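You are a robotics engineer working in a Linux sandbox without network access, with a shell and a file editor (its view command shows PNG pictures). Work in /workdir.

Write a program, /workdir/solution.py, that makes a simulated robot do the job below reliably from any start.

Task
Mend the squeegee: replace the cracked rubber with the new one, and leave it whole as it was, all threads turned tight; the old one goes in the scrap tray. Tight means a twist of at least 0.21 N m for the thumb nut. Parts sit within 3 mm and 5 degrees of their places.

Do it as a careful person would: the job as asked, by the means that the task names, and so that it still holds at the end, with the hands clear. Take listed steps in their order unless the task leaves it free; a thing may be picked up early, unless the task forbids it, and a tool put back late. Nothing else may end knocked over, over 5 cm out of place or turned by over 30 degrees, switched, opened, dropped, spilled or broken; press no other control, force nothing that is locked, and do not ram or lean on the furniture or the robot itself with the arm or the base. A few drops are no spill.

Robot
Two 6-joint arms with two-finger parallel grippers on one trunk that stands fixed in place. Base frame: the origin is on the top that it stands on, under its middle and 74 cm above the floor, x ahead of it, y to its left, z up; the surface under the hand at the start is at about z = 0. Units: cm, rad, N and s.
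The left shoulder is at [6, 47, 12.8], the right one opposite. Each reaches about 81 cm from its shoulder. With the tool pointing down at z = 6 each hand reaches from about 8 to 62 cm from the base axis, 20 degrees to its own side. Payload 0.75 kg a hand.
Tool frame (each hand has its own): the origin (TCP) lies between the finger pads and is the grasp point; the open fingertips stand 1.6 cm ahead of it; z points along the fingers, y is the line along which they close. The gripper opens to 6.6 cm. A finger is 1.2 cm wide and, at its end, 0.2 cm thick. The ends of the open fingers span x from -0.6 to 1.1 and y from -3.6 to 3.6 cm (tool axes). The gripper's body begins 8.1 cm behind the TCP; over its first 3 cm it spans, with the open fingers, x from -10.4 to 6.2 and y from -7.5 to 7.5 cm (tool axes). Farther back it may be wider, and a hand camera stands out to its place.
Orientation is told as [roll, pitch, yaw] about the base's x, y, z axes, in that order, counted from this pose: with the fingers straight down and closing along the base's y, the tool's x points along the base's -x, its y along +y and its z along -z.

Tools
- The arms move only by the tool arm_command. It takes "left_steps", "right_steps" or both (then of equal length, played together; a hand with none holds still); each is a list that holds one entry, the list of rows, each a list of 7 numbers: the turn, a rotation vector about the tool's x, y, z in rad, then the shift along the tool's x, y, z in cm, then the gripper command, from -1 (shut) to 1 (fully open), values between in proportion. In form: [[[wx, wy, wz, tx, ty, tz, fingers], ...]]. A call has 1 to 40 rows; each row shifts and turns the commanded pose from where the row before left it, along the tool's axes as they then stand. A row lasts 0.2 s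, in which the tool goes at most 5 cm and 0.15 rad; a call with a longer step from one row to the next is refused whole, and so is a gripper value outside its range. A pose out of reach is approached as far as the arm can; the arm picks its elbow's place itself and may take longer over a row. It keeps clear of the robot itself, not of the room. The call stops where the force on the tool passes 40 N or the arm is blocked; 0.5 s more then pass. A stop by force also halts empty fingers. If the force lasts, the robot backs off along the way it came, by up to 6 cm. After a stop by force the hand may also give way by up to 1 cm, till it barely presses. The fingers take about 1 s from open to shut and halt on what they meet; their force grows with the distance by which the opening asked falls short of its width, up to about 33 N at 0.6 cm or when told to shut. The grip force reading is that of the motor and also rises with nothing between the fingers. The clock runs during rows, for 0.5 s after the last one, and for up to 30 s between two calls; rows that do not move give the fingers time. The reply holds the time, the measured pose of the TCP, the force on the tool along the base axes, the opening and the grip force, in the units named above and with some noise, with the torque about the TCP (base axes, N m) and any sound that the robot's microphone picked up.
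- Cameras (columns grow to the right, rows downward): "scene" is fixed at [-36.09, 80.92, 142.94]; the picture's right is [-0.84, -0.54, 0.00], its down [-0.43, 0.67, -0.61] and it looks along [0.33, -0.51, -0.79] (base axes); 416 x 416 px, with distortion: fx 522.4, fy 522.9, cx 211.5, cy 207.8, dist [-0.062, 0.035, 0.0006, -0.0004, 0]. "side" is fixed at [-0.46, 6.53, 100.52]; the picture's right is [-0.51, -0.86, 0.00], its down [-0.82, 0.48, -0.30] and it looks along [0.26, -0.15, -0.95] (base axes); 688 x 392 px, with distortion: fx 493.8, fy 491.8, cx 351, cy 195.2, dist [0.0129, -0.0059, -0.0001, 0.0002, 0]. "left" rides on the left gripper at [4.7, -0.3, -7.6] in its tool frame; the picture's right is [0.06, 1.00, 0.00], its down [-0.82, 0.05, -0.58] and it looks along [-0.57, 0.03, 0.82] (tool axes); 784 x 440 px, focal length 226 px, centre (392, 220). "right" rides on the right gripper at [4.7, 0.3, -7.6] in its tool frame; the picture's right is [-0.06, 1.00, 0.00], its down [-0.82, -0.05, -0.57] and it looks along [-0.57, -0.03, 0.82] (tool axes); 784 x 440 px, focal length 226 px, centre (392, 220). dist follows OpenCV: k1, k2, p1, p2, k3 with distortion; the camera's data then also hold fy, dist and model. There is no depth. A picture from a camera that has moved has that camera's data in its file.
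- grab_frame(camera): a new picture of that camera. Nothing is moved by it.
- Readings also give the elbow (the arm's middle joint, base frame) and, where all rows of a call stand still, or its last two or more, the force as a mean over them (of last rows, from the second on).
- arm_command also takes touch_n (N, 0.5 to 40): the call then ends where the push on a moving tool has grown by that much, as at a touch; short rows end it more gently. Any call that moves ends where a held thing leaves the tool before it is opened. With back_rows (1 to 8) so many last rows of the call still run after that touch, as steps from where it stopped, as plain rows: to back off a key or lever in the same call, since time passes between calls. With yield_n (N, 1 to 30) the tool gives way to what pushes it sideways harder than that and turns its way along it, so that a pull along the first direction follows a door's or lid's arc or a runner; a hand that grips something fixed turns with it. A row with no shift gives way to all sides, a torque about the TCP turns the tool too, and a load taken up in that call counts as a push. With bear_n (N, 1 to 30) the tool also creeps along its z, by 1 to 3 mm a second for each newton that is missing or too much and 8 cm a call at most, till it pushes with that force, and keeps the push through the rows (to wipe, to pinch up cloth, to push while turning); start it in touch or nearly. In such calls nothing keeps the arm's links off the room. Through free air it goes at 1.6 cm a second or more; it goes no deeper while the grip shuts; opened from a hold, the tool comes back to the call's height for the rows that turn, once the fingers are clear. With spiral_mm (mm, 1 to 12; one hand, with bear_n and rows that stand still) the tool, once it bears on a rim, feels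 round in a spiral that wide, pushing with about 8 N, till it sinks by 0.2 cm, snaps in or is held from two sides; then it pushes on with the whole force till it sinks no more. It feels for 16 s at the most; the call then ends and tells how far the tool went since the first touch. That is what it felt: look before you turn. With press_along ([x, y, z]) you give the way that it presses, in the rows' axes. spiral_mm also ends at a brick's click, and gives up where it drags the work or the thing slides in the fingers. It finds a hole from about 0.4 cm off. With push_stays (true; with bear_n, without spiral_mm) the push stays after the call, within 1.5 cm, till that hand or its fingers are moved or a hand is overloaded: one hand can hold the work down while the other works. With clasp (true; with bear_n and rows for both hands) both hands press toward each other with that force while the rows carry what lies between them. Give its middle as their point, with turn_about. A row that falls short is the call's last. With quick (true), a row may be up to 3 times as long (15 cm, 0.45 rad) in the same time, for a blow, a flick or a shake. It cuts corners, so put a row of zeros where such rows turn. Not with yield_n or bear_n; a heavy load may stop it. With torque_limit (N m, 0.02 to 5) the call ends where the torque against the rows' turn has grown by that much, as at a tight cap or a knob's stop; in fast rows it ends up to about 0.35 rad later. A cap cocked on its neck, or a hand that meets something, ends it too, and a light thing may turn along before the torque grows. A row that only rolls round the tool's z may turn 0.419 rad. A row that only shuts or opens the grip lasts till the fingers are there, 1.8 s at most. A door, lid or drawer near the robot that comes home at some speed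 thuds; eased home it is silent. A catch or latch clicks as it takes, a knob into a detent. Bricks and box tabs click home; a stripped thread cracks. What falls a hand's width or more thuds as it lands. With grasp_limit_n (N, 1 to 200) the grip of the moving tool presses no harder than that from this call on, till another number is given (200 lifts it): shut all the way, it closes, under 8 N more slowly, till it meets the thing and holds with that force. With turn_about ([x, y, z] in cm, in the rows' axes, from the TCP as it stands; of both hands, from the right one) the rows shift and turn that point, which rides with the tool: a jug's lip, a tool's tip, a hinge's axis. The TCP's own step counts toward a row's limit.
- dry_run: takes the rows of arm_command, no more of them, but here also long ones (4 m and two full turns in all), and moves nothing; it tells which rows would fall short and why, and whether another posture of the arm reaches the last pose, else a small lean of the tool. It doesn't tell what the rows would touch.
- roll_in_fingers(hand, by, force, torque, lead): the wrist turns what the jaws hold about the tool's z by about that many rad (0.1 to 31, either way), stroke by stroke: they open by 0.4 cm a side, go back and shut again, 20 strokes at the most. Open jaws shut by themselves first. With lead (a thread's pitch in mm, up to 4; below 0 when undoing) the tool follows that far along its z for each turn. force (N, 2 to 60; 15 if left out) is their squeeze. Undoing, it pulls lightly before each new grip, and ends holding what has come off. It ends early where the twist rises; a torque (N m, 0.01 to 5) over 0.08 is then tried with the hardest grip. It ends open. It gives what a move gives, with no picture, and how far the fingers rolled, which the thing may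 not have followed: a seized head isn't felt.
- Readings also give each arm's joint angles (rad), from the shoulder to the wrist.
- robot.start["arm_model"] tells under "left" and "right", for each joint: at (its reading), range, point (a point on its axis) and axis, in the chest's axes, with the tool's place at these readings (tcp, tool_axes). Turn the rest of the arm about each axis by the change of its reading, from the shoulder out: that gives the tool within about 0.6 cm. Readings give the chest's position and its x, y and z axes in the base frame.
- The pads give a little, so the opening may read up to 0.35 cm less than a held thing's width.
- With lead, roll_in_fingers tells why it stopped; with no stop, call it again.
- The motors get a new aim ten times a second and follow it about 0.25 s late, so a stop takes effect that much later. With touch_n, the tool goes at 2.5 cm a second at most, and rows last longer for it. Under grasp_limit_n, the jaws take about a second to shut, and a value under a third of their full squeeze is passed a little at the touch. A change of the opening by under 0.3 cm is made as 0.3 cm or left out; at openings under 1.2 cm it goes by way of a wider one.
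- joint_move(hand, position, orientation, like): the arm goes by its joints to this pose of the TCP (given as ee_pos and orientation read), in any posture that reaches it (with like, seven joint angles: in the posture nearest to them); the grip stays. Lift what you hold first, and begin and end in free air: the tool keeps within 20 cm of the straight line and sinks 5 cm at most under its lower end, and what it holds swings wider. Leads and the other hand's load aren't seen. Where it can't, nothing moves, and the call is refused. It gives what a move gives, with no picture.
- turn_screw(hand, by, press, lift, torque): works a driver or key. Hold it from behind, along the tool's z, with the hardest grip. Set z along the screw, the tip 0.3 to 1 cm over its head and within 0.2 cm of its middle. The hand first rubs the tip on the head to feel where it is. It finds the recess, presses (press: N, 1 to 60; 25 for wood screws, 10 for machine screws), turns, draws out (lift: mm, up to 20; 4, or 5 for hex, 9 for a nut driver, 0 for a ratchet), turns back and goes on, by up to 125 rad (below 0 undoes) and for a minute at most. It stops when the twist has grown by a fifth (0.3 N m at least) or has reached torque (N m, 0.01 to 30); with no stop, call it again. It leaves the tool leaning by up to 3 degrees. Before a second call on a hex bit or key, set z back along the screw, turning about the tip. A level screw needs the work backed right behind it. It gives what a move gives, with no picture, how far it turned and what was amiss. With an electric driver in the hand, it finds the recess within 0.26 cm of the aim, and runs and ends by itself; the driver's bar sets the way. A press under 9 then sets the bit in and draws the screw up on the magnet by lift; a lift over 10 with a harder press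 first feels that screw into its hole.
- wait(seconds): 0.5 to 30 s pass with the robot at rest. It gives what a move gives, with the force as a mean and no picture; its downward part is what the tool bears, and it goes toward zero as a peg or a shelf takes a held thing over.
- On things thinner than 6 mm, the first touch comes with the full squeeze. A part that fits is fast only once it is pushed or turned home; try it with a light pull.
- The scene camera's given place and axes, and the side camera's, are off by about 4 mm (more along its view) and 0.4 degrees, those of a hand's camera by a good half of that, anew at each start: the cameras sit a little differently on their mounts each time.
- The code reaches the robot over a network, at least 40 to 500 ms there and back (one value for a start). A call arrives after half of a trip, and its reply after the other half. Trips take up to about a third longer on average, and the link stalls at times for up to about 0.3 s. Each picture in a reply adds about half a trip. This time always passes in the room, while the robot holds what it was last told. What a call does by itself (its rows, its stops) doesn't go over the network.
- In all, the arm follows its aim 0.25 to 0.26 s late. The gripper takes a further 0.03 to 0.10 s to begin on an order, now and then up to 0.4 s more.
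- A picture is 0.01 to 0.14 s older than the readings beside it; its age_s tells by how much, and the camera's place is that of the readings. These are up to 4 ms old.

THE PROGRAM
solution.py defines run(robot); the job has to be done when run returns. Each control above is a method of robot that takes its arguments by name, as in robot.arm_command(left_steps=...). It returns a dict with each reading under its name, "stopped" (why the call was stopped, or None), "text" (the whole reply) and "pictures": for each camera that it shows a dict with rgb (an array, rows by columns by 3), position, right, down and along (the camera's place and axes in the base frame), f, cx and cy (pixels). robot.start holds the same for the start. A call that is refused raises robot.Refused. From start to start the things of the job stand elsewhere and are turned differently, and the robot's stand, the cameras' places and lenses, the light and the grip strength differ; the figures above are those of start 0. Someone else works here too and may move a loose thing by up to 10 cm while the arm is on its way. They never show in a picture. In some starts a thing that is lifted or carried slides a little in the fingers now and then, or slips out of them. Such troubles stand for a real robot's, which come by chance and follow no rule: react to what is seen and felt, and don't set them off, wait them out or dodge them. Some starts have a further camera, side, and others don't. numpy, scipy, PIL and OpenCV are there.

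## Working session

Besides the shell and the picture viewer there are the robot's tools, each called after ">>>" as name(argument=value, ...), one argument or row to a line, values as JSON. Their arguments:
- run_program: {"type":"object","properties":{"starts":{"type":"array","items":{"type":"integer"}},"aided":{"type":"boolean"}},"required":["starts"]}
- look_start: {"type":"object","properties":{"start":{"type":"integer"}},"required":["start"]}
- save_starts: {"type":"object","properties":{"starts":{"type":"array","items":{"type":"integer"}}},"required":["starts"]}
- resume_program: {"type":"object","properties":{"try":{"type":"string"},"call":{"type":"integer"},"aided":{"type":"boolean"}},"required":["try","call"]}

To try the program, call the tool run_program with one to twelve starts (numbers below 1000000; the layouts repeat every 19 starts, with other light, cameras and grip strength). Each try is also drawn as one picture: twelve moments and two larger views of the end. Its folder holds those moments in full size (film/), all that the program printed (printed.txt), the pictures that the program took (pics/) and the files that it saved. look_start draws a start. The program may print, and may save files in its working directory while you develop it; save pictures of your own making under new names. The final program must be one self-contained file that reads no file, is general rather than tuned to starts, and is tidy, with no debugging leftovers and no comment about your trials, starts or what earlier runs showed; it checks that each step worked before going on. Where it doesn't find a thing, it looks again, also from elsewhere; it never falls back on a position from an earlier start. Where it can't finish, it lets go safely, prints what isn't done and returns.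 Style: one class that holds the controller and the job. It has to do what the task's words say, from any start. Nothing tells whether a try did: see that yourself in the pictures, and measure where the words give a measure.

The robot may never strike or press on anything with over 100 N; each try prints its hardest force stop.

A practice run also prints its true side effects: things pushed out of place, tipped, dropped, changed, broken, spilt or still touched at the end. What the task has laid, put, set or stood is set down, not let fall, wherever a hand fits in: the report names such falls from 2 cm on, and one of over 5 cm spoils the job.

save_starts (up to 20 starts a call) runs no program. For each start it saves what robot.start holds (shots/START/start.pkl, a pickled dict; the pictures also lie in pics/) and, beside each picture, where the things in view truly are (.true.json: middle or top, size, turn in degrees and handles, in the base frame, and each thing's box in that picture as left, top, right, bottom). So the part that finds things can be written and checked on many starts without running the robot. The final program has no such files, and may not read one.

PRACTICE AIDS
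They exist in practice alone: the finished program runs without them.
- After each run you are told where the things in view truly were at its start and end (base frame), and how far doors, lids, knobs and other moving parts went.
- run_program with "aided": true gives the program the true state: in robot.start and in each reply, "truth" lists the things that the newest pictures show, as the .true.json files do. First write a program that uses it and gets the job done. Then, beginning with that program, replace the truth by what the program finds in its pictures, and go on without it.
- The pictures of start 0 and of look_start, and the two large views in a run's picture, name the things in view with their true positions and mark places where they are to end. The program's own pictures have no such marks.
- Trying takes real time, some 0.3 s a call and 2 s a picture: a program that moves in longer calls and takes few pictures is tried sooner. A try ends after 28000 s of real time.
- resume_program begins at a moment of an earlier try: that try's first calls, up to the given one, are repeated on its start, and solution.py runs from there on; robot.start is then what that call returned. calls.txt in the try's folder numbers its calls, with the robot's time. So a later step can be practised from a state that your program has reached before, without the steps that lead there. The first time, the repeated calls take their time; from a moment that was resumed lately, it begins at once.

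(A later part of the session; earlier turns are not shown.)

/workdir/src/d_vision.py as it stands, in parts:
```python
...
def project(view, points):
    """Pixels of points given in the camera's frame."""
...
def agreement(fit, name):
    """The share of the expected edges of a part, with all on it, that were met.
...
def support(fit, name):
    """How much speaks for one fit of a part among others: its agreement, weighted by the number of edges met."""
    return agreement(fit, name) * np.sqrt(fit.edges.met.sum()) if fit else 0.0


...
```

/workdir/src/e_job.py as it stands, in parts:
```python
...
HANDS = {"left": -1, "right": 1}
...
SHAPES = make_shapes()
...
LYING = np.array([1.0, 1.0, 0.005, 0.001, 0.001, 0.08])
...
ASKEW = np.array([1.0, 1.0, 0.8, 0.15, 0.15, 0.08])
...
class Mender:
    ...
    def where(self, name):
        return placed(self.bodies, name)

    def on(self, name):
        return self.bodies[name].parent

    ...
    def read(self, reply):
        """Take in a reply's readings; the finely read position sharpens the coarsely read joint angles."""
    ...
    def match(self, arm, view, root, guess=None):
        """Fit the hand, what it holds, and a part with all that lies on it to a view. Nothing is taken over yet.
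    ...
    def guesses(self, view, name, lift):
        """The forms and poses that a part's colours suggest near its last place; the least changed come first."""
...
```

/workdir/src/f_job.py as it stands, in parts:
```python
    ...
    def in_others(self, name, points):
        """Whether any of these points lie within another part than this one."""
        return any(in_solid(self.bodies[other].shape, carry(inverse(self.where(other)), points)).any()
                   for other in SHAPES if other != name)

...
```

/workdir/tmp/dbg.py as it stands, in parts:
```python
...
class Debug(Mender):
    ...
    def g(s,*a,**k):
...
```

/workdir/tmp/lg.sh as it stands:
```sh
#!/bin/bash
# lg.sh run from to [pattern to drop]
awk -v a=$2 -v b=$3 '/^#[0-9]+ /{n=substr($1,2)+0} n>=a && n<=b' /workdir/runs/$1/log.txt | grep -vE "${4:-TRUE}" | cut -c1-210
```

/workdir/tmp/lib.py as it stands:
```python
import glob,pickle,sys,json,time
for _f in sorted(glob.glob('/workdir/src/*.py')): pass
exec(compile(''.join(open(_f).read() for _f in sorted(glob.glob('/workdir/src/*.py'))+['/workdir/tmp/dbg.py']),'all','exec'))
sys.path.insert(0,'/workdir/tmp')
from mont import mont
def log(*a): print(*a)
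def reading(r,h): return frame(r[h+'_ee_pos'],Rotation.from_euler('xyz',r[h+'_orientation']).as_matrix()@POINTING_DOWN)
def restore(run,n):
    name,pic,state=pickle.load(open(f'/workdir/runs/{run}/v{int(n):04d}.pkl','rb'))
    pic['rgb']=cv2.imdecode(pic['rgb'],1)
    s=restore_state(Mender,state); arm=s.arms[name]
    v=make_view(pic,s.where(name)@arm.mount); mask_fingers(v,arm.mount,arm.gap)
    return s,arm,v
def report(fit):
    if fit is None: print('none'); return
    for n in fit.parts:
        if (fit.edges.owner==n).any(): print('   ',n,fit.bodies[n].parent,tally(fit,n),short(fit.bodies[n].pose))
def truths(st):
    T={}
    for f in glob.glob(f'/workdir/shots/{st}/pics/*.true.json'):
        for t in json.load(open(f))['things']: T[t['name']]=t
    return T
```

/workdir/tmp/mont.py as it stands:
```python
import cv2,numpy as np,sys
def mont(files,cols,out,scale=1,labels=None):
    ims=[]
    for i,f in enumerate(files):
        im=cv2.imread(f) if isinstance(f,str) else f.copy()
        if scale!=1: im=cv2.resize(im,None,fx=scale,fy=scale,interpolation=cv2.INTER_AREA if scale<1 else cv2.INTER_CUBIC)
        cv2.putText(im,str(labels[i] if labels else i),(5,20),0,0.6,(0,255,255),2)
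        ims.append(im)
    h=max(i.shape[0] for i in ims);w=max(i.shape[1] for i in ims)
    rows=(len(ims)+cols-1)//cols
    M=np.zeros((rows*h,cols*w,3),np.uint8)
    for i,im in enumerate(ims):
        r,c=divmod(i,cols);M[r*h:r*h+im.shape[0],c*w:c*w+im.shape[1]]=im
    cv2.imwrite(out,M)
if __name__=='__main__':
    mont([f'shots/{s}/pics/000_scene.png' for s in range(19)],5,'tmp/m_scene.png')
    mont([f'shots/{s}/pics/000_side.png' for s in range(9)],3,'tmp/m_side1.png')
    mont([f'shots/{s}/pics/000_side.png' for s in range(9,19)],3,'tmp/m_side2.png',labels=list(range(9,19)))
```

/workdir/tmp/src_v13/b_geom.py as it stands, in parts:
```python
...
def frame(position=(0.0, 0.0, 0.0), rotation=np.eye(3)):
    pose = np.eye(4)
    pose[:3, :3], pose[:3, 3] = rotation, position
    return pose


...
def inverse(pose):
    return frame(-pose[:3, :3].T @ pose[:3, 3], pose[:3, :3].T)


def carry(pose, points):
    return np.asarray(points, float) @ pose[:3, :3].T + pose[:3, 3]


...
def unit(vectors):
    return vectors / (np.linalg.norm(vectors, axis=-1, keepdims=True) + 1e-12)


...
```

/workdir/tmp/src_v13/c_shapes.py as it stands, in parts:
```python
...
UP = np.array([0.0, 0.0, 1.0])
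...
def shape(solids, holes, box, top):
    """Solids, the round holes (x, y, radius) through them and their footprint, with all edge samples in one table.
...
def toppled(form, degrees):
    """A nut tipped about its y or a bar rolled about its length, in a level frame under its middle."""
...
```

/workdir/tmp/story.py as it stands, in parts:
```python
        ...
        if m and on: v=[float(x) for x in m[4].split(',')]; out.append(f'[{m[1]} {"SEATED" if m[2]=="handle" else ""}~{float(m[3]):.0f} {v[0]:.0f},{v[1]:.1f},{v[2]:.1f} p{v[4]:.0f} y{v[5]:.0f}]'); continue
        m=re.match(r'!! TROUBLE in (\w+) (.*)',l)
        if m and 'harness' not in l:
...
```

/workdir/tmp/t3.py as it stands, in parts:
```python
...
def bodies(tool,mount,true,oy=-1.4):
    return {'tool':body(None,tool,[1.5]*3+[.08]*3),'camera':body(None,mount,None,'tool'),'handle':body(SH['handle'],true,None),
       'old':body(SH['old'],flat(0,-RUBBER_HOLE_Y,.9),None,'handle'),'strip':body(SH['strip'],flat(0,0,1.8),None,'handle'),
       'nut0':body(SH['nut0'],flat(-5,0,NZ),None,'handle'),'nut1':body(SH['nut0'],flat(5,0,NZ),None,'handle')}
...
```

```bash
cd /workdir && tmp/lg.sh 061_start229 606 672 | grep -E "^#[0-9]+ grab|^       nut|^!!|^   -> (left|right)" | cut -c1-110 | sed 's/!! TROUBLE in//; s/the first thumb nut//' | paste -sd' ' | sed 's/#/\n#/g' | tr -s ' ' | head -40;  tmp/lg.sh 061_start229 884 965 | grep -E "^#[0-9]+ grab|^       nut|^!!|^   -> (left|right)" | cut -c1-110 | sed 's/!! TROUBLE in//; s/the second thumb nut//' | paste -sd' ' | sed 's/#/\n#/g' | tr -s ' ' | head -40
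```

```text
 deliver harness drop 
#611 grab left nut0~90 None [25.57, 5.89, 0.53, -0.79, -14.6, -169.21] -> left 0.19 cost 12.6 0.0 True 
#614 grab left nut0~130 None [25.12, 5.77, 0.88, -1.07, -1.12, 7.94] approach has been moved -> left 3.28 cost 5.4 0.0 True 
#617 grab left nut0~90 None [23.14, 5.53, -0.0, 0.0, 0.0, -19.4] approach has been moved -> left 2.8 cost 30.1 0.0 True 
#620 grab left nut0~180 None [23.52, 6.31, -0.0, -0.0, -0.0, -19.36] approach has been moved -> left 3.85 cost 30.2 0.0 True 
#623 grab left nut0~40 None [24.62, 5.63, 1.15, -2.77, -2.23, 156.51] approach has been moved -> left 5.87 cost 30.3 0.0 True 
#626 grab left nut0~90 None [25.05, 5.55, 0.73, 0.18, 6.67, 8.64] approach has been moved -> left 3.29 cost 16.3 0.0 True 
#629 grab left nut0~90 None [23.12, 5.93, -0.0, -0.0, -0.0, -21.04] 
#632 grab left approach doesn't show where it should be -> left 2.77 cost 36.0 0.0 True 
#636 grab left nut0~64 None [24.29, 5.71, 1.1, 5.72, 3.32, 3.31] approach has been moved -> left 0.06 cost 13.9 0.0 True 
#639 grab left nut0~90 None [24.9, 5.68, 1.2, 0.5, 3.19, 10.06] approach has been moved -> left 3.32 cost 17.4 0.0 True 
#642 grab left nut0~90 None [23.15, 5.87, -0.0, 0.0, -0.0, -22.04] 
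#645 grab left approach doesn't show where it should be -> left 5.9 cost 36.3 0.0 True 
#649 grab left nut0~90 None [25.27, 5.54, 0.71, -0.11, 3.26, 9.62] 
#652 grab left nut0~90 None [24.99, 5.55, 1.08, -2.5, 2.22, 10.09] 
#654 grab left nut0~90 None [25.02, 5.54, 1.11, -2.62, 2.41, 9.79] 
#657 grab left nut0~90 left [0.3, -0.03, 2.57, 179.75, -7.06, -179.96] 
#658 grab scene 
#659 grab side 
#662 grab left nut0~90 left [0.27, -0.03, 2.58, 179.76, -6.2, 179.79] 
#669 grab left nut0~90 None [40.17, 56.87, -0.0, -0.0, -0.0, 107.34] 
#672 grab left nut0~90 None [40.17, 56.93, -0.0, -0.0, -0.0, 107.32]
 deliver harness drop 
#890 grab right nut1~90 None [22.8, 3.48, -0.0, 0.0, 0.0, 163.77] -> right 2.86 cost 30.1 0.0 True 
#893 grab right nut1~90 None [22.65, 3.19, 0.0, 0.0, 0.0, 166.18] 
#896 grab right approach doesn't show where it should be -> right 6.04 cost 30.3 0.0 True 
#900 grab right nut1~90 None [24.05, 2.57, 0.79, -1.14, 6.77, 7.92] approach has been moved -> right 0.14 cost 10.1 0.0 True 
#903 grab right nut1~90 None [23.97, 2.62, 0.85, -1.07, 7.36, 8.3] 
#906 grab right nut1~90 None [23.85, 2.65, 0.92, -0.5, 6.97, 7.99] 
#908 grab right nut1~90 None [23.81, 2.62, 0.91, -0.87, 7.1, 7.75] take_off the fingers missed -> right 3.28 cost 7.8 0.0 True 
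#914 grab right nut1~180 None [22.36, 2.75, -0.0, -0.0, -0.0, 7.7] approach has been moved -> right 3.8 cost 30.1 0.0 True 
#917 grab right nut1~129 None [23.58, 2.64, 0.72, -0.75, -1.69, -26.26] approach has been moved -> right 5.82 cost 10.5 0.0 True 
#920 grab right nut1~90 None [24.37, 2.57, 0.6, -0.04, 6.94, -176.0] approach has been moved -> right 0.07 cost 20.1 0.0 True 
#923 grab right nut1~90 None [23.98, 2.77, 1.01, 0.39, 15.06, 2.44] approach has been moved -> right 3.18 cost 16.4 0.0 True 
#926 grab right nut1~90 None [23.15, 2.77, 0.0, 0.0, -0.0, 2.74] 
#929 grab right approach doesn't show where it should be -> right 3.19 cost 36.0 0.0 True 
#933 grab right nut1~90 None [23.18, 2.72, 0.0, 0.0, -0.0, 2.71] 
#937 grab right nut1~90 None [23.38, 2.68, 0.0, 0.0, -0.0, 2.9] 
#939 grab right nut1~90 None [23.39, 2.67, 0.0, 0.0, -0.0, 2.89] take_off the right arm was stopped (stopped in row 9 (right hand): the held thing left the tool; 
#949 grab left nut1~62 None [24.14, 0.4, 1.8, -0.68, 6.67, 149.52] -> left 2.61 cost 0.3 0.0 True 
#952 grab left nut1~61 None [23.42, -0.31, 1.07, -0.91, 10.26, -8.14] approach has been moved -> left 6.14 cost 5.4 0.0 True 
#955 grab left nut1~64 None [24.88, -0.42, 0.97, -0.67, 12.76, 175.51] approach has been moved -> left 3.06 cost 8.9 0.0 True 
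#958 grab left nut1~18 None [22.97, -0.19, 0.15, -0.2, 11.71, 176.69] approach has been moved -> left 3.08 cost 30.1 0.0 True 
#961 grab left nut1~18 None [23.07, -0.22, 0.15, -0.14, 12.6, 177.03] 
#964 grab left approach doesn't show where it should be -> left 6.23 cost 30.3 0.0 True
```

```bash
cd /workdir && cat > tmp/crop.py <<'EOF'
exec(open('/workdir/tmp/lib.py').read())
ims=[];labs=[]
name=sys.argv[1]
for p in sys.argv[3:]:
    run=sys.argv[2]
    if '/' in p: run,p=p.split('/')
    s,arm,v=restore(run,p)
    c=project(v,carry(inverse(v.pose),s.where(name)[:3,3]+(0,0,1.5))).astype(int)
    im=cv2.copyMakeBorder(np.clip(v.rgb,0,255).astype(np.uint8),90,90,90,90,cv2.BORDER_CONSTANT)
    x,y=np.clip(c,0,(783,439))
    ims.append(cv2.resize(im[y+15:y+165,x+15:x+165],None,fx=2,fy=2,interpolation=cv2.INTER_CUBIC)); labs.append(p)
mont(ims,min(5,len(ims)),'/workdir/tmp/m1.png',1,labels=labs)
EOF
python tmp/crop.py nut0 061_start229 611 614 617 620 623 626 629 636 639 652 061_start229/890 && python - <<'EOF'
import subprocess,cv2,numpy as np
subprocess.run('python tmp/crop.py nut0 061_start229 611 614 617 620 623 626 629 636 639 652',shell=True); a=cv2.imread('tmp/m1.png')
subprocess.run('python tmp/crop.py nut1 061_start229 890 893 900 906 914 917 920 949 952 958',shell=True); b=cv2.imread('tmp/m1.png')
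cv2.imwrite('tmp/m2.png',np.vstack([a,b]))
EOF
```

```text
(no output)
```

View /workdir/tmp/m2.png

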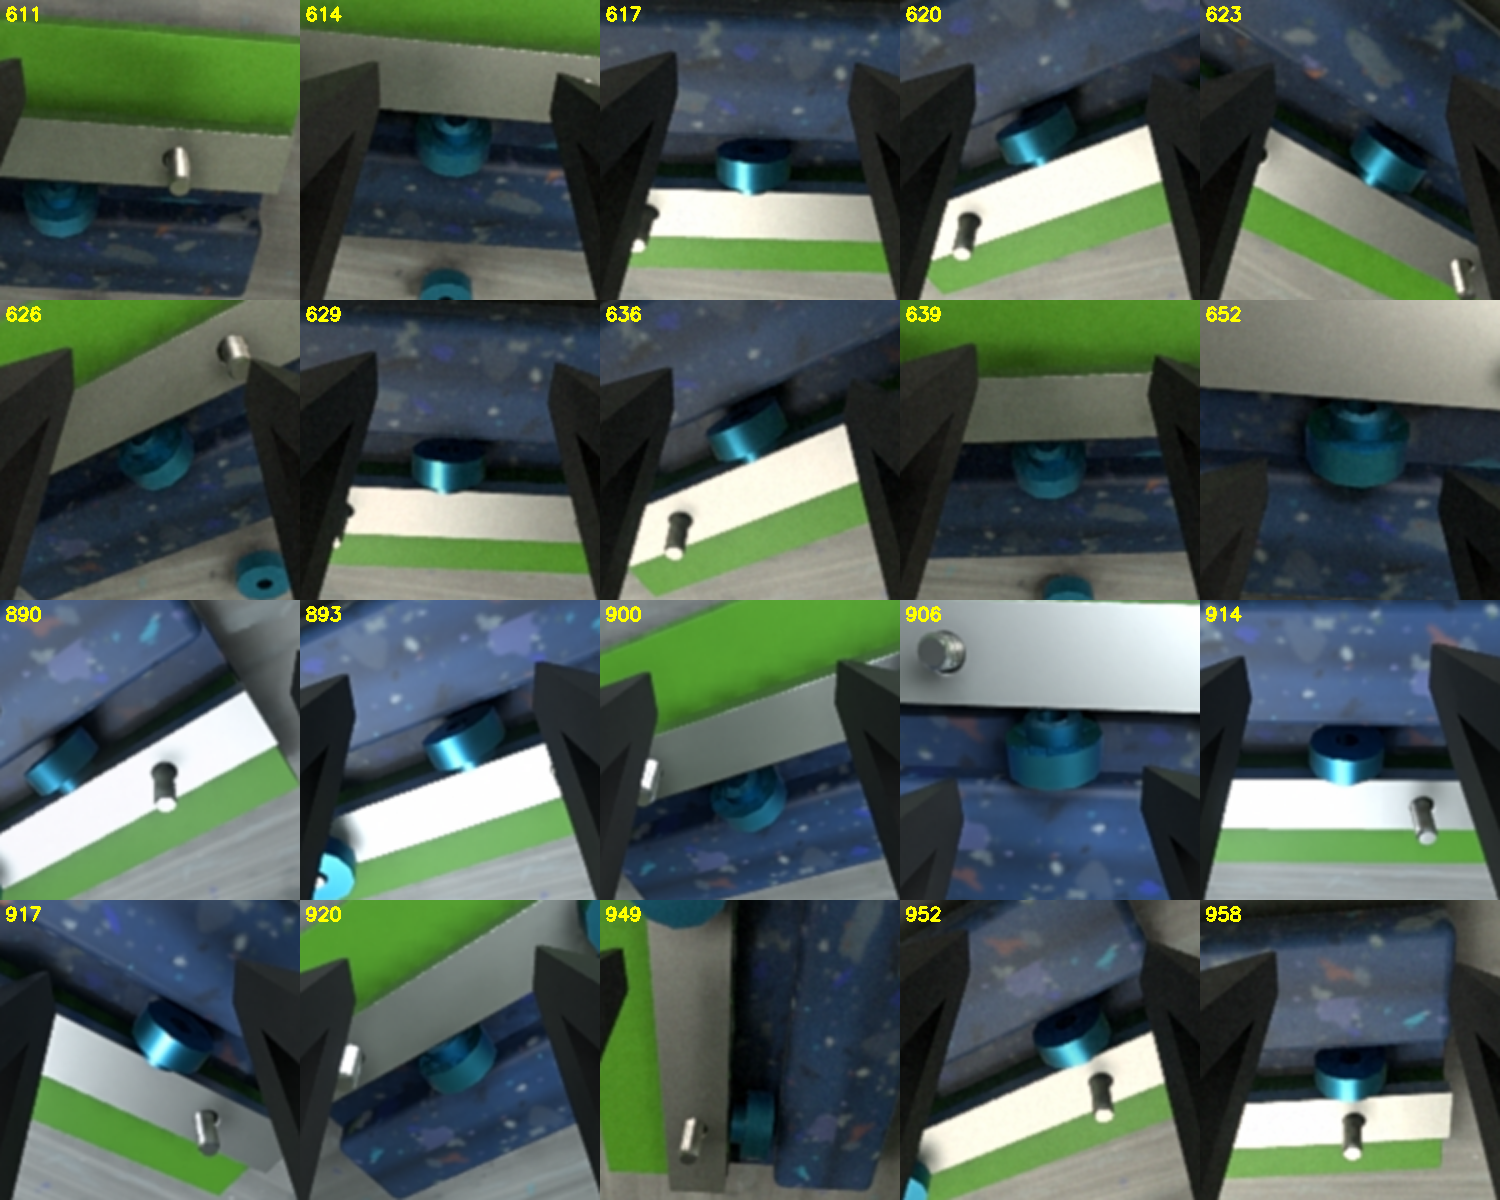

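```bash
cd /workdir && sed -i 's/np.clip(v.rgb,0,255).astype(np.uint8),90/np.clip(v.rgb,0,255).astype(np.uint8)[...,::-1].copy(),90/' tmp/crop.py && cat > tmp/nutset.py <<'EOF'
exec(open('/workdir/tmp/lib.py').read())
import re,ast,os
D=[]
for f in sorted(glob.glob('/workdir/runs/0[3-6]*/log.txt')):
    run=f.split('/')[3]; L=open(f).read().split('\n'); ep={}; call=0; last={}
    for i,l in enumerate(L):
        m=re.match(r'#(\d+)',l)
        if m: call=int(m[1])
        m=re.match(r'== lose (nut\d)',l)
        if m: ep[m[1]]=[]
        if 'missed' in l or 'held thing' in l:
            for k in ep: ep[k]=[]
        m=re.match(r'== sight \w+ (nut\d) @(\d+)',l)
        if m and m[1] in ep: ep[m[1]].append(int(m[2])+1)
        m=re.match(r'       (nut\d)(?:~(\S+))? (\w+) (\[.*?\])',l)
        if m and m[1] in ep:
            if m[3]=='None': last[m[1]]=(float(m[2] or 0),ast.literal_eval(m[4]),call)
            else:
                calls=ep.pop(m[1])
                if m[3] in HANDS and calls and os.path.exists(f'/workdir/runs/{run}/v{calls[0]:04d}.pkl'):
                    tip,p,c=last[m[1]]
                    P=frame(p[:3],Rotation.from_euler('xyz',p[3:],degrees=True).as_matrix())@toppled(SHAPES['nut0'],tip).lie
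                    try: s,arm,v=restore(run,c)
                    except Exception as e: continue
                    rel=inverse(s.where('handle'))@P; ctr=carry(rel,(0,0,1.0))
                    if abs(ctr[0])<11 and -6<ctr[1]<10:
                        D.append((run,m[1],calls,rel)); print(run,m[1],len(calls),ctr.round(1),'axis',rel[:3,2].round(2),'new' if s.on('new')=='handle' else 'old',s.on('strip'))
pickle.dump(D,open('/workdir/tmp/nutset.pkl','wb'))
EOF
python tmp/nutset.py
```

```text
Traceback (most recent call last):
  File "/workdir/tmp/nutset.py", line 17, in <module>
    if m[3]=='None': last[m[1]]=(float(m[2] or 0),ast.literal_eval(m[4]),call)
                                 ~~~~~^^^^^^^^^^^
ValueError: could not convert string to float: '~'
```

```bash
cd /workdir && sed -i "s/float(m\[2\] or 0)/float((m[2] or '0').replace('~','180'))/" tmp/nutset.py && python tmp/nutset.py
```

```text
035_start134 nut0 2 [-4.5  4.1  2.9] axis [ 0.   -0.01 -1.  ] new handle
035_start137 nut0 2 [-1.3  2.9  2.2] axis [0.06 1.   0.  ] new handle
045_start206 nut0 2 [-4.   2.8  3.2] axis [0.04 0.57 0.82] new handle
045_start206 nut0 2 [-5.3  2.9  2.8] axis [-0.   -0.11  0.99] new handle
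045_start206 nut1 2 [ 6.9 -3.5  2.9] axis [ 0.01 -0.    1.  ] new handle
045_start206 nut1 2 [8.3 4.2 3.5] axis [-0.01  0.01  1.  ] new handle
045_start207 nut0 2 [-1.9  2.5  2.8] axis [ 0.   -0.27  0.96] new handle
045_start207 nut0 2 [-7.4 -1.   3.6] axis [-0.01 -0.    1.  ] new handle
045_start207 nut1 2 [6.  1.9 2.5] axis [ 0.02  0.53 -0.85] new handle
046_start163 nut1 3 [-1.9 -3.5  2.8] axis [ 0.   -0.01  1.  ] old handle
052_start208 nut0 2 [-0.5  2.1  2.4] axis [ 0.   -0.87 -0.49] new handle
052_start208 nut1 4 [-0.4  0.9  3.6] axis [0.02 0.02 1.  ] new handle
052_start208 nut1 2 [2.2 2.4 3.2] axis [0.   0.54 0.84] new handle
052_start209 nut0 4 [-1.8  4.9  3.5] axis [ 0.03 -0.02  1.  ] new handle
052_start209 nut1 2 [ 2.6 -5.6  0.5] axis [-0.  0. -1.] new handle
052_start209 nut1 2 [3.8 2.2 3.1] axis [0.01 0.6  0.8 ] new handle
052_start210 nut1 2 [7.4 7.6 3.2] axis [ 0.    0.02 -1.  ] new handle
052_start210 nut1 3 [ 8.1 -3.5  3. ] axis [-0.23 -0.97  0.  ] new handle
052_start211 nut1 2 [ 6.7 -2.7  3.1] axis [ 0.   -0.69  0.73] new handle
052_start211 nut1 3 [ 1.6 -3.9  2.9] axis [0.01 0.01 1.  ] new handle
052_start213 nut1 3 [6.3 2.7 2.2] axis [-0.02 -0.98 -0.21] new handle
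052_start213 nut1 2 [ 7.9 -3.4  2.8] axis [-0.02 -0.01  1.  ] new handle
052_start214 nut0 2 [-2.6 -3.1  2.3] axis [-0.   -0.01 -1.  ] new handle
052_start214 nut1 4 [2.8 2.1 3.2] axis [-0.03  0.69  0.73] new handle
052_start214 nut1 2 [4.8 2.6 2.4] axis [-0.    0.7  -0.72] new handle
052_start215 nut0 2 [-7.5  2.4  3. ] axis [-0.01  0.09  1.  ] new handle
052_start215 nut1 2 [ 4.4 -3.   2.8] axis [0.01 0.01 1.  ] new handle
052_start215 nut1 2 [2.  0.5 3.5] axis [-0.   -0.02  1.  ] new handle
059_start220 nut0 2 [-9.4 -5.3  0.5] axis [ 0.  0. -1.] old handle
061_start228 nut0 2 [-3.6  2.7  3.1] axis [ 1.   -0.    0.02] new handle
061_start229 nut0 11 [-0.8  2.7  2.5] axis [-0.01  1.   -0.04] new handle
061_start230 nut0 3 [-3.8  2.   2.7] axis [-0.09  0.98 -0.18] new handle
061_start232 nut0 2 [-1.9  1.1  3.1] axis [-0. -0. -1.] new handle
061_start232 nut0 3 [-4.2 -5.5  1.4] axis [-0.23 -0.97  0.  ] new handle
063_start233 nut0 2 [-2.6  0.2  3.7] axis [-0.02 -0.01  1.  ] new handle
```

```bash
cd /workdir && cat > tmp/nuteval.py <<'EOF'
exec(open('/workdir/tmp/lib.py').read())
import os
D=pickle.load(open('/workdir/tmp/nutset.pkl','rb'))
def rel(c,a):
    a=unit(np.array(a,float)); x=unit(np.cross(a,(0.01,0.02,1))); return frame(np.array(c)-a,np.c_[x,np.cross(a,x),a])
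D+=[('061_start229','nut1',[890,893,900,903],rel((1.45,2.7,2.3),(0,1,0))),('061_start229','nut1',[949,952,955,958,961],None),('061_start230','nut0',[538,541,544,547,550,553],None)]
part=int(sys.argv[1]); out=[]
for k,(run,name,calls,T) in enumerate(D):
    if k%2!=part: continue
    for c in calls:
        if not os.path.exists(f'/workdir/runs/{run}/v{c:04d}.pkl'): continue
        s,arm,v=restore(run,c)
        C=[('track',s.match(arm,v,name))]+[('top',s.match(arm,v,name,(*g,LYING))) for g in s.guesses(v,name,0.0)]
        for lift in (0.3,1.5,2.7,3.9): C+=[('askew',s.match(arm,v,name,(*g,ASKEW))) for g in s.guesses(v,name,lift)]
        for lift in (0.9,): C+=[('plate',s.match(arm,v,name,(*g,LYING))) for g in s.guesses(v,name,lift) if g[0].steady]
        rows=[]
        for kind,f in C:
            if f is None or agreement(f,name)<.3: continue
            b=f.bodies[name]; P=b.pose@b.shape.lie
            pts=carry(b.pose,b.shape.edges['point']); mid=carry(P,(0,0,1.0))
            rows.append(dict(kind=kind,a=agreement(f,name),s=support(f,name),P=inverse(s.where('handle'))@P,
              borne=[bool(pts[:,2].min()<d or s.in_others(name,pts-d*UP)) for d in (.25,.4,.6)],sunk=[bool(s.in_others(name,mid+(pts-mid)*q)) for q in (.4,.6,.75)]))
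        out.append((k,run,name,c,T,rows))
pickle.dump(out,open(f'/workdir/tmp/nuteval{part}.pkl','wb'))
EOF
time (OMP_NUM_THREADS=1 python tmp/nuteval.py 0 & OMP_NUM_THREADS=1 python tmp/nuteval.py 1; wait)
```

```text
real	3m47.993s
user	7m10.679s
sys	0m0.534s
```

```bash
cd /workdir; ls; ls src tmp | head -150; wc -l src/*.py; cat tmp/mk.sh
```

```text
pics
runs
shots
solution.py
src
start0
tmp
src:
a_head.py
b_geom.py
c_shapes.py
d_vision.py
e_job.py
f_job.py

tmp:
a.py
acr.py
askew.py
base.py
bias.py
cls.py
cls2.py
coarse.py
col.py
crop.py
dbg.py
drop.py
drop2.py
drop3.py
droplog.py
droplog2.py
e.py
fing.pkl
fingfit.py
flip.py
flipstat.py
gl.py
gl2.py
hang.py
hturn.py
hyp.py
ins.py
jumps.py
keep.py
keep2.py
leaf.png
lg.sh
lib.py
lst.py
m1.png
m2.png
m_scene.png
m_side1.png
m_side2.png
mk.sh
mkdrop.sh
mkdrop3.sh
mock.py
mont.py
neg.py
nip.py
nuteval.py
nuteval0.pkl
nuteval1.pkl
nutset.pkl
nutset.py
nutzoom.py
ov.py
ov2.py
pk.py
placestat.py
poses.pkl
probe1.py
probe2.py
probe3.py
raw.py
rect.py
refit.py
resc.sh
scen.py
seat.py
seat2.py
sheet.py
sinks.py
slips.py
small.py
src_v1
src_v10
src_v11
src_v12
src_v13
src_v2
src_v3
src_v4
src_v5
src_v6
src_v7
src_v8
src_v9
stop.py
story.py
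sub.py
t1.py
t10.py
t11.py
t12.py
t13.py
t14.py
t15.py
t16.py
t2.py
t3.py
t4.py
t5.py
t6.py
t7.py
t8.py
t9.py
tq.py
until.sh
v11.py
viz.py
wander.py
x1.py
x2.py
x3.py
x4.py
x5.py
x6.py
x7.py
x8.py
x9.py
zoom.py
   12 src/a_head.py
   84 src/b_geom.py
  188 src/c_shapes.py
  370 src/d_vision.py
  619 src/e_job.py
  557 src/f_job.py
 1830 total
#!/bin/bash
# mk.sh            -> clean solution ; mk.sh d [rundir call] -> with logging (and resume state)
cd /workdir
if [ "$1" = d ]; then
  cat src/*.py tmp/dbg.py > solution.py
  if [ -n "$2" ]; then printf "RESUME=('/workdir/runs/%s/s%04d.pkl',%d)\n" $2 $3 $3 >> solution.py; else echo "RESUME=None" >> solution.py; fi
else cat src/*.py > solution.py; fi
python -c "import ast;ast.parse(open('solution.py').read())"
```

```bash
cd /workdir; cat src/a_head.py src/b_geom.py src/c_shapes.py
```

```text
"""Mend the squeegee: swap its cracked rubber for the new one and turn the thumb nuts tight.

Lengths are in cm, angles in rad. Poses are 4x4 matrices. A part's frame lies in the middle of its
underside with x along its length; the handle's lies under the middle between its two studs.
"""
from itertools import combinations, product
from types import SimpleNamespace as Record

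import cv2
import numpy as np
from scipy.spatial.transform import Rotation


# ---------------------------------------------------------------- poses

def frame(position=(0.0, 0.0, 0.0), rotation=np.eye(3)):
    pose = np.eye(4)
    pose[:3, :3], pose[:3, 3] = rotation, position
    return pose


def twist(step):
    """The pose for a shift (first three numbers) and a rotation vector (last three)."""
    return frame(step[:3], Rotation.from_rotvec(step[3:]).as_matrix())


def untwist(pose):
    return np.r_[pose[:3, 3], Rotation.from_matrix(pose[:3, :3]).as_rotvec()]


def flat(x=0.0, y=0.0, z=0.0, yaw=0.0):
    return twist(np.array([x, y, z, 0.0, 0.0, yaw]))


def inverse(pose):
    return frame(-pose[:3, :3].T @ pose[:3, 3], pose[:3, :3].T)


def carry(pose, points):
    return np.asarray(points, float) @ pose[:3, :3].T + pose[:3, 3]


def yaw_of(pose):
    return np.arctan2(pose[1, 0], pose[0, 0])


def aligned(pose, other):
    """A pose or the same turned end for end, whichever points more like the other."""
    return pose @ flat(yaw=np.pi * (pose[:2, 0] @ other[:2, 0] < 0))


def wrap(angle, period=2 * np.pi):
    return (angle + period / 2) % period - period / 2


def unit(vectors):
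    return vectors / (np.linalg.norm(vectors, axis=-1, keepdims=True) + 1e-12)


# ---------------------------------------------------------------- the arm's chain

JOINTS = [0, 1, 3, 4, 5, 6]
POINTING_DOWN = np.diag([-1.0, 1.0, -1.0])


def make_chain(model, chest):
    return Record(at=np.array(model["at"])[JOINTS], range=np.array(model["range"])[JOINTS],
                  points=carry(chest, model["point"])[JOINTS],
                  axes=unit(np.array(model["axis"])[JOINTS] @ chest[:3, :3].T),
                  tool=chest @ frame(model["tcp"], Rotation.from_matrix(np.array(model["tool_axes"]).T).as_matrix()))


def forward(chain, angles):
    """The tool's pose at these joint angles, and how each joint shifts and turns it along its own axes."""
    pose, points, axes = np.eye(4), [], []
    turns = Rotation.from_rotvec(chain.axes * (angles - chain.at)[:, None]).as_matrix()
    for point, axis, turn in zip(chain.points, chain.axes, turns):
        points.append(carry(pose, point))
        axes.append(pose[:3, :3] @ axis)
        pose = pose @ frame(point - turn @ point, turn)
    pose = pose @ chain.tool
    return pose, np.c_[np.cross(axes, pose[:3, 3] - points) @ pose[:3, :3], np.array(axes) @ pose[:3, :3]].T


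def solve(chain, pose, angles):
    """Joint angles for a tool pose, starting from the given ones, and how far they fall short."""
    weight = np.array([1, 1, 1, 20, 20, 20.0])
    for _ in range(30):
        reached, slope = forward(chain, angles)
        miss, slope = untwist(inverse(reached) @ pose) * weight, slope * weight[:, None]
        if np.linalg.norm(miss) < 1e-3:
            break
        step = np.linalg.solve(slope.T @ slope + 0.5 * np.eye(6), slope.T @ miss)
        angles = angles + step / max(1.0, abs(step).max() / 0.4)
    return angles, np.linalg.norm(miss)


# ---------------------------------------------------------------- shapes of the parts

LENGTH = 18.0
STUD_X, STUD_RADIUS, STUD_TOP = 5.0, 0.3, 4.32
PLATE_TOP, PLATE_FRONT, RIDGE_FRONT, RIDGE_BACK, RIDGE_TOP, RIDGE_ROUND = 0.9, -1.55, 3.5, 8.05, 2.4, 0.45
RUBBER_WIDTH, RUBBER_THICK, RUBBER_HOLE_Y = 5.5, 0.9, 1.39
STRIP_WIDTH, STRIP_THICK = 2.5, 0.8
NUT_RADIUS, NUT_HEIGHT, COLLAR_RADIUS, COLLAR_HEIGHT = 1.385, 1.5, 0.81, 0.5
BAR_HOLE, NUT_HOLE = 0.475, 0.41
PAD = 0.55  # from the fingertips to where their pads take a nut
TRAY_LENGTH, TRAY_WIDTH, TRAY_HEIGHT, TRAY_FLOOR = 23.0, 12.0, 2.5, 0.4
BOARD_WIDTH, BOARD_DEPTH, BOARD_HEIGHT, BOARD_LEAN = 42.0, 19.3, 26.5, 15.0
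UP = np.array([0.0, 0.0, 1.0])

# Paints as stretches (from, to, width) in the plane of log(R/G) and log(B/G).
PAINTS = {
    "grey": ((0.02, -0.03), (-0.05, 0.04), 0.07),
    "green": ((-0.38, -0.22), (-1.40, -0.62), 0.12),
    "red": ((0.48, 0.00), (0.95, -0.25), 0.09),
    "brown": ((0.22, -0.17), (0.48, -0.45), 0.09),
    "brass": ((0.15, -0.62), (0.25, -1.30), 0.12),
    "blue": ((-0.16, 0.33), (-0.55, 0.68), 0.10),
}
PAINT_NAMES = list(PAINTS)


# An edge shows where it is an outline. Bright metal mirrors what is round it in its flanks, so of that
# only the lip of the top face counts, as of a hole.
OUTLINE, LIP, HOLE = range(3)


def rim(points, along, face, other, paint, radius=0.0, kind=OUTLINE):
    """Samples of an edge between two faces; a rounded edge lies `radius` outside them."""
    count = len(points)
    return dict(point=points, along=np.broadcast_to(along, (count, 3)), face=np.broadcast_to(face, (count, 3)),
                other=np.broadcast_to(other, (count, 3)), radius=np.full(count, radius),
                paint=np.full(count, PAINT_NAMES.index(paint)), kind=np.full(count, kind),
                lengthwise=np.full(count, np.array_equal(along, (1, 0, 0))))


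def block(low, high, paint, radius=0.0, kind=OUTLINE):
    """A box with its edges."""
    low, high, axes = np.array(low, float), np.array(high, float), np.eye(3)
    ends, rims = (low + radius, high - radius), []
    for a, b, c in ((0, 2, 1), (1, 2, 0), (2, 0, 1))[:3 if kind == OUTLINE else 2]:
        span = ends[1][a] - ends[0][a]
        steps = np.linspace(0.15, span - 0.15, max(2, int(span / 0.3)))
        for i in (0, 1):
            for j in (0, 1):
                corner = axes[a] * ends[0][a] + axes[b] * ends[i][b] + axes[c] * ends[j][c]
                rims.append(rim(corner + steps[:, None] * axes[a], axes[a],
                                axes[b] * (2 * i - 1), axes[c] * (2 * j - 1), paint, radius, kind))
    shave = radius * 0.3
    return Record(normals=np.r_[axes, -axes], offsets=np.r_[high, -low] - shave, paint=paint, rims=rims, hollow=False)


def circle(count):
    angles = np.arange(count) * 2 * np.pi / count
    return np.c_[np.cos(angles), np.sin(angles), np.zeros(count)]


def peg(x, y, radius, bottom, top, paint, count):
    """An upright metal cylinder with the lips of its ends and its two flanks."""
    out, sides = circle(count), circle(12)
    axis = np.c_[np.full(6, x), np.full(6, y), np.linspace(bottom + 0.2, top - 0.15, 6)]
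    rims = [rim(out * radius + (x, y, z), np.cross(UP, out), face, out, paint, kind=LIP)
            for z, face in ((top, UP), (bottom, -UP))]
    rims += [rim(axis, way, np.zeros(3), np.zeros(3), paint, radius) for way in (UP, -UP)]
    return Record(normals=np.r_[sides, [UP, -UP]], paint=paint, rims=rims, hollow=False,
                  offsets=np.r_[sides @ (x, y, 0.0) + radius, top, -bottom])


def shape(solids, holes, box, top):
    """Solids, the round holes (x, y, radius) through them and their footprint, with all edge samples in one table.

    `tips` tells how high the fingertips stand to grip it, `lie` how it is tipped, `steady` whether it stays so.
    """
    out, paint = circle(20), solids[0].paint
    rims = [edge for solid in solids for edge in solid.rims]
    rims += [rim(out * radius + (x, y, z), np.cross(UP, out), face, -out, paint, kind=HOLE)
             for x, y, radius in holes for z, face in ((top, UP), (0.0, -UP))]
    return Record(solids=solids, box=box, width=box[3] - box[2], top=top, middle=top / 2, paint=paint, round=False,
                  tips=0.17, tipped=0, lie=np.eye(4), steady=True,
                  edges={key: np.concatenate([edge[key] for edge in rims]) for key in rims[0]})


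def bar(width, thick, hole_y, paint, kind=OUTLINE):
    return shape([block((-LENGTH / 2, -width / 2, 0), (LENGTH / 2, width / 2, thick), paint, kind=kind)],
                 [(x, hole_y, BAR_HOLE) for x in (-STUD_X, STUD_X)],
                 (-LENGTH / 2, LENGTH / 2, -width / 2, width / 2), thick)


def rubber(paint, width=RUBBER_WIDTH):
    """A rubber, which a grip squashes to a lesser width. The red one's worn lip makes no true outline."""
    made = bar(width, RUBBER_THICK, RUBBER_HOLE_Y * width / RUBBER_WIDTH, paint)
    _, y, z = made.edges["point"].T
    worn = made.edges["lengthwise"] & (y < 0) & (z > 0) & (paint == "red")
    made.edges = {key: column[~worn] for key, column in made.edges.items()}
    return made


def thumb_nut():
    """A thumb nut that stands on its collar."""
    made = shape([peg(0, 0, NUT_RADIUS, COLLAR_HEIGHT, NUT_HEIGHT, "brass", 48),
                  peg(0, 0, COLLAR_RADIUS, 0, COLLAR_HEIGHT, "brass", 24)],
                 [(0, 0, NUT_HOLE)], (-NUT_RADIUS, NUT_RADIUS) * 2, NUT_HEIGHT)
    made.round, made.middle = True, (COLLAR_HEIGHT + NUT_HEIGHT) / 2
    made.tips = made.middle - PAD
    return made


def toppled(form, degrees):
    """A nut tipped about its y or a bar rolled about its length, in a level frame under its middle."""
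    if degrees == 0:
        return form
    turn = twist(np.radians(degrees) * np.eye(6)[4 if form.round else 3]) @ frame((0, 0, -form.middle))
    points = carry(turn, form.edges["point"])
    (x0, y0, z0), (x1, y1, _) = points.min(0), points.max(0)
    lie = frame((0, 0, -z0)) @ turn
    solids = [Record(**{**vars(solid), "normals": solid.normals @ lie[:3, :3].T,
                        "offsets": solid.offsets - solid.normals @ inverse(lie)[:3, 3]}) for solid in form.solids]
    edges = {**form.edges, **{key: form.edges[key] @ lie[:3, :3].T for key in ("along", "face", "other")},
             "point": points - (0, 0, z0)}
    # A metal flank that is turned up shows its lips, too.
    flanks = {**edges, "face": edges["other"], "other": edges["face"]}
    edges = {key: np.r_[edges[key], flanks[key][edges["lengthwise"] & (edges["kind"] == LIP)]] for key in edges}
    return Record(**{**vars(form), "solids": solids, "edges": edges, "lie": lie, "tipped": degrees,
                     "box": (x0, x1, y0, y1), "width": y1 - y0,
                     "round": form.round and degrees == 180, "steady": form.round and degrees % 90 == 0,
                     "tips": max(-z0 - PAD, 0.25) if form.round else form.tips})


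def on_edge(strip):
    """The strip as it stands on a flank. Its faces mirror what is round it, so only the upper flank's lips count."""
    made = toppled(strip, 90)
    x0, x1, y0, y1 = made.box
    standing = block((x0, y0, 0), (x1, y1, STRIP_WIDTH), strip.paint, kind=LIP)
    made.edges = shape([standing], [], made.box, STRIP_WIDTH).edges
    return made


def levelled(form, pose):
    """The toppled form, and its pose, for an upright form that lies at this pose.

    What tilt the hand can follow stays with the pose: a small one, and some more of a leaning rubber's.
    """
    if form.round:
        degrees, steady = np.degrees(np.arccos(pose[2, 2])), (0, 90, 180)
        pose = pose @ flat(yaw=np.arctan2(-pose[2, 1], -pose[2, 0]))
    else:
        degrees, steady = np.degrees(np.arctan2(pose[2, 1], pose[2, 2])), (0,)
    if form.width == RUBBER_WIDTH and abs(degrees) < 60:
        form = toppled(form, degrees - np.clip(degrees, -25, 25))
    else:
        form = toppled(form, next((angle for angle in steady if abs(angle - degrees) < 18), degrees))
    return form, pose @ inverse(form.lie)


def tray():
    """A tub that narrows toward its floor, so that only its rim makes an outline."""
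    x, y = TRAY_LENGTH / 2, TRAY_WIDTH / 2
    tub = block((-x, -y, 0), (x, y, TRAY_HEIGHT), "blue", 0.2)
    tub.rims, tub.hollow = block((-x, -y, TRAY_HEIGHT - 0.4), (x, y, TRAY_HEIGHT), "blue", 0.2).rims, True
    return shape([tub], [], (-x, x, -y, y), TRAY_HEIGHT - 0.5)


def board_rim(inset, count=9):
    """Points round the leaflet's leaning board, that far inside its edge; its frame lies under its front edge."""
    steps, ends = np.meshgrid(np.linspace(-1, 1, count), (-1.0, 1.0))
    slope = np.array([0.0, BOARD_LEAN, BOARD_HEIGHT]) / 2
    across, up = np.r_[steps, ends].reshape(-1, 1), np.r_[ends, steps].reshape(-1, 1)
    return across * (BOARD_WIDTH / 2 - inset, 0, 0) + slope + up * (slope - inset * unit(slope))


def make_shapes():
    plate = block((-LENGTH / 2, PLATE_FRONT, 0), (LENGTH / 2, RIDGE_BACK - 0.3, PLATE_TOP), "brown")
    ridge = block((-LENGTH / 2, RIDGE_FRONT, 0), (LENGTH / 2, RIDGE_BACK, RIDGE_TOP), "brown", RIDGE_ROUND)
    studs = [peg(x, 0, STUD_RADIUS, PLATE_TOP, STUD_TOP, "grey", 16) for x in (-STUD_X, STUD_X)]
    return {
        "handle": shape([plate, ridge, *studs], [], (-LENGTH / 2, LENGTH / 2, PLATE_FRONT, RIDGE_BACK), RIDGE_TOP),
        "old": rubber("red"),
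        "new": rubber("green"),
        "strip": bar(STRIP_WIDTH, STRIP_THICK, 0.0, "grey", LIP),
        "nut0": thumb_nut(),
        "nut1": thumb_nut(),
        "tray": tray(),
    }
```

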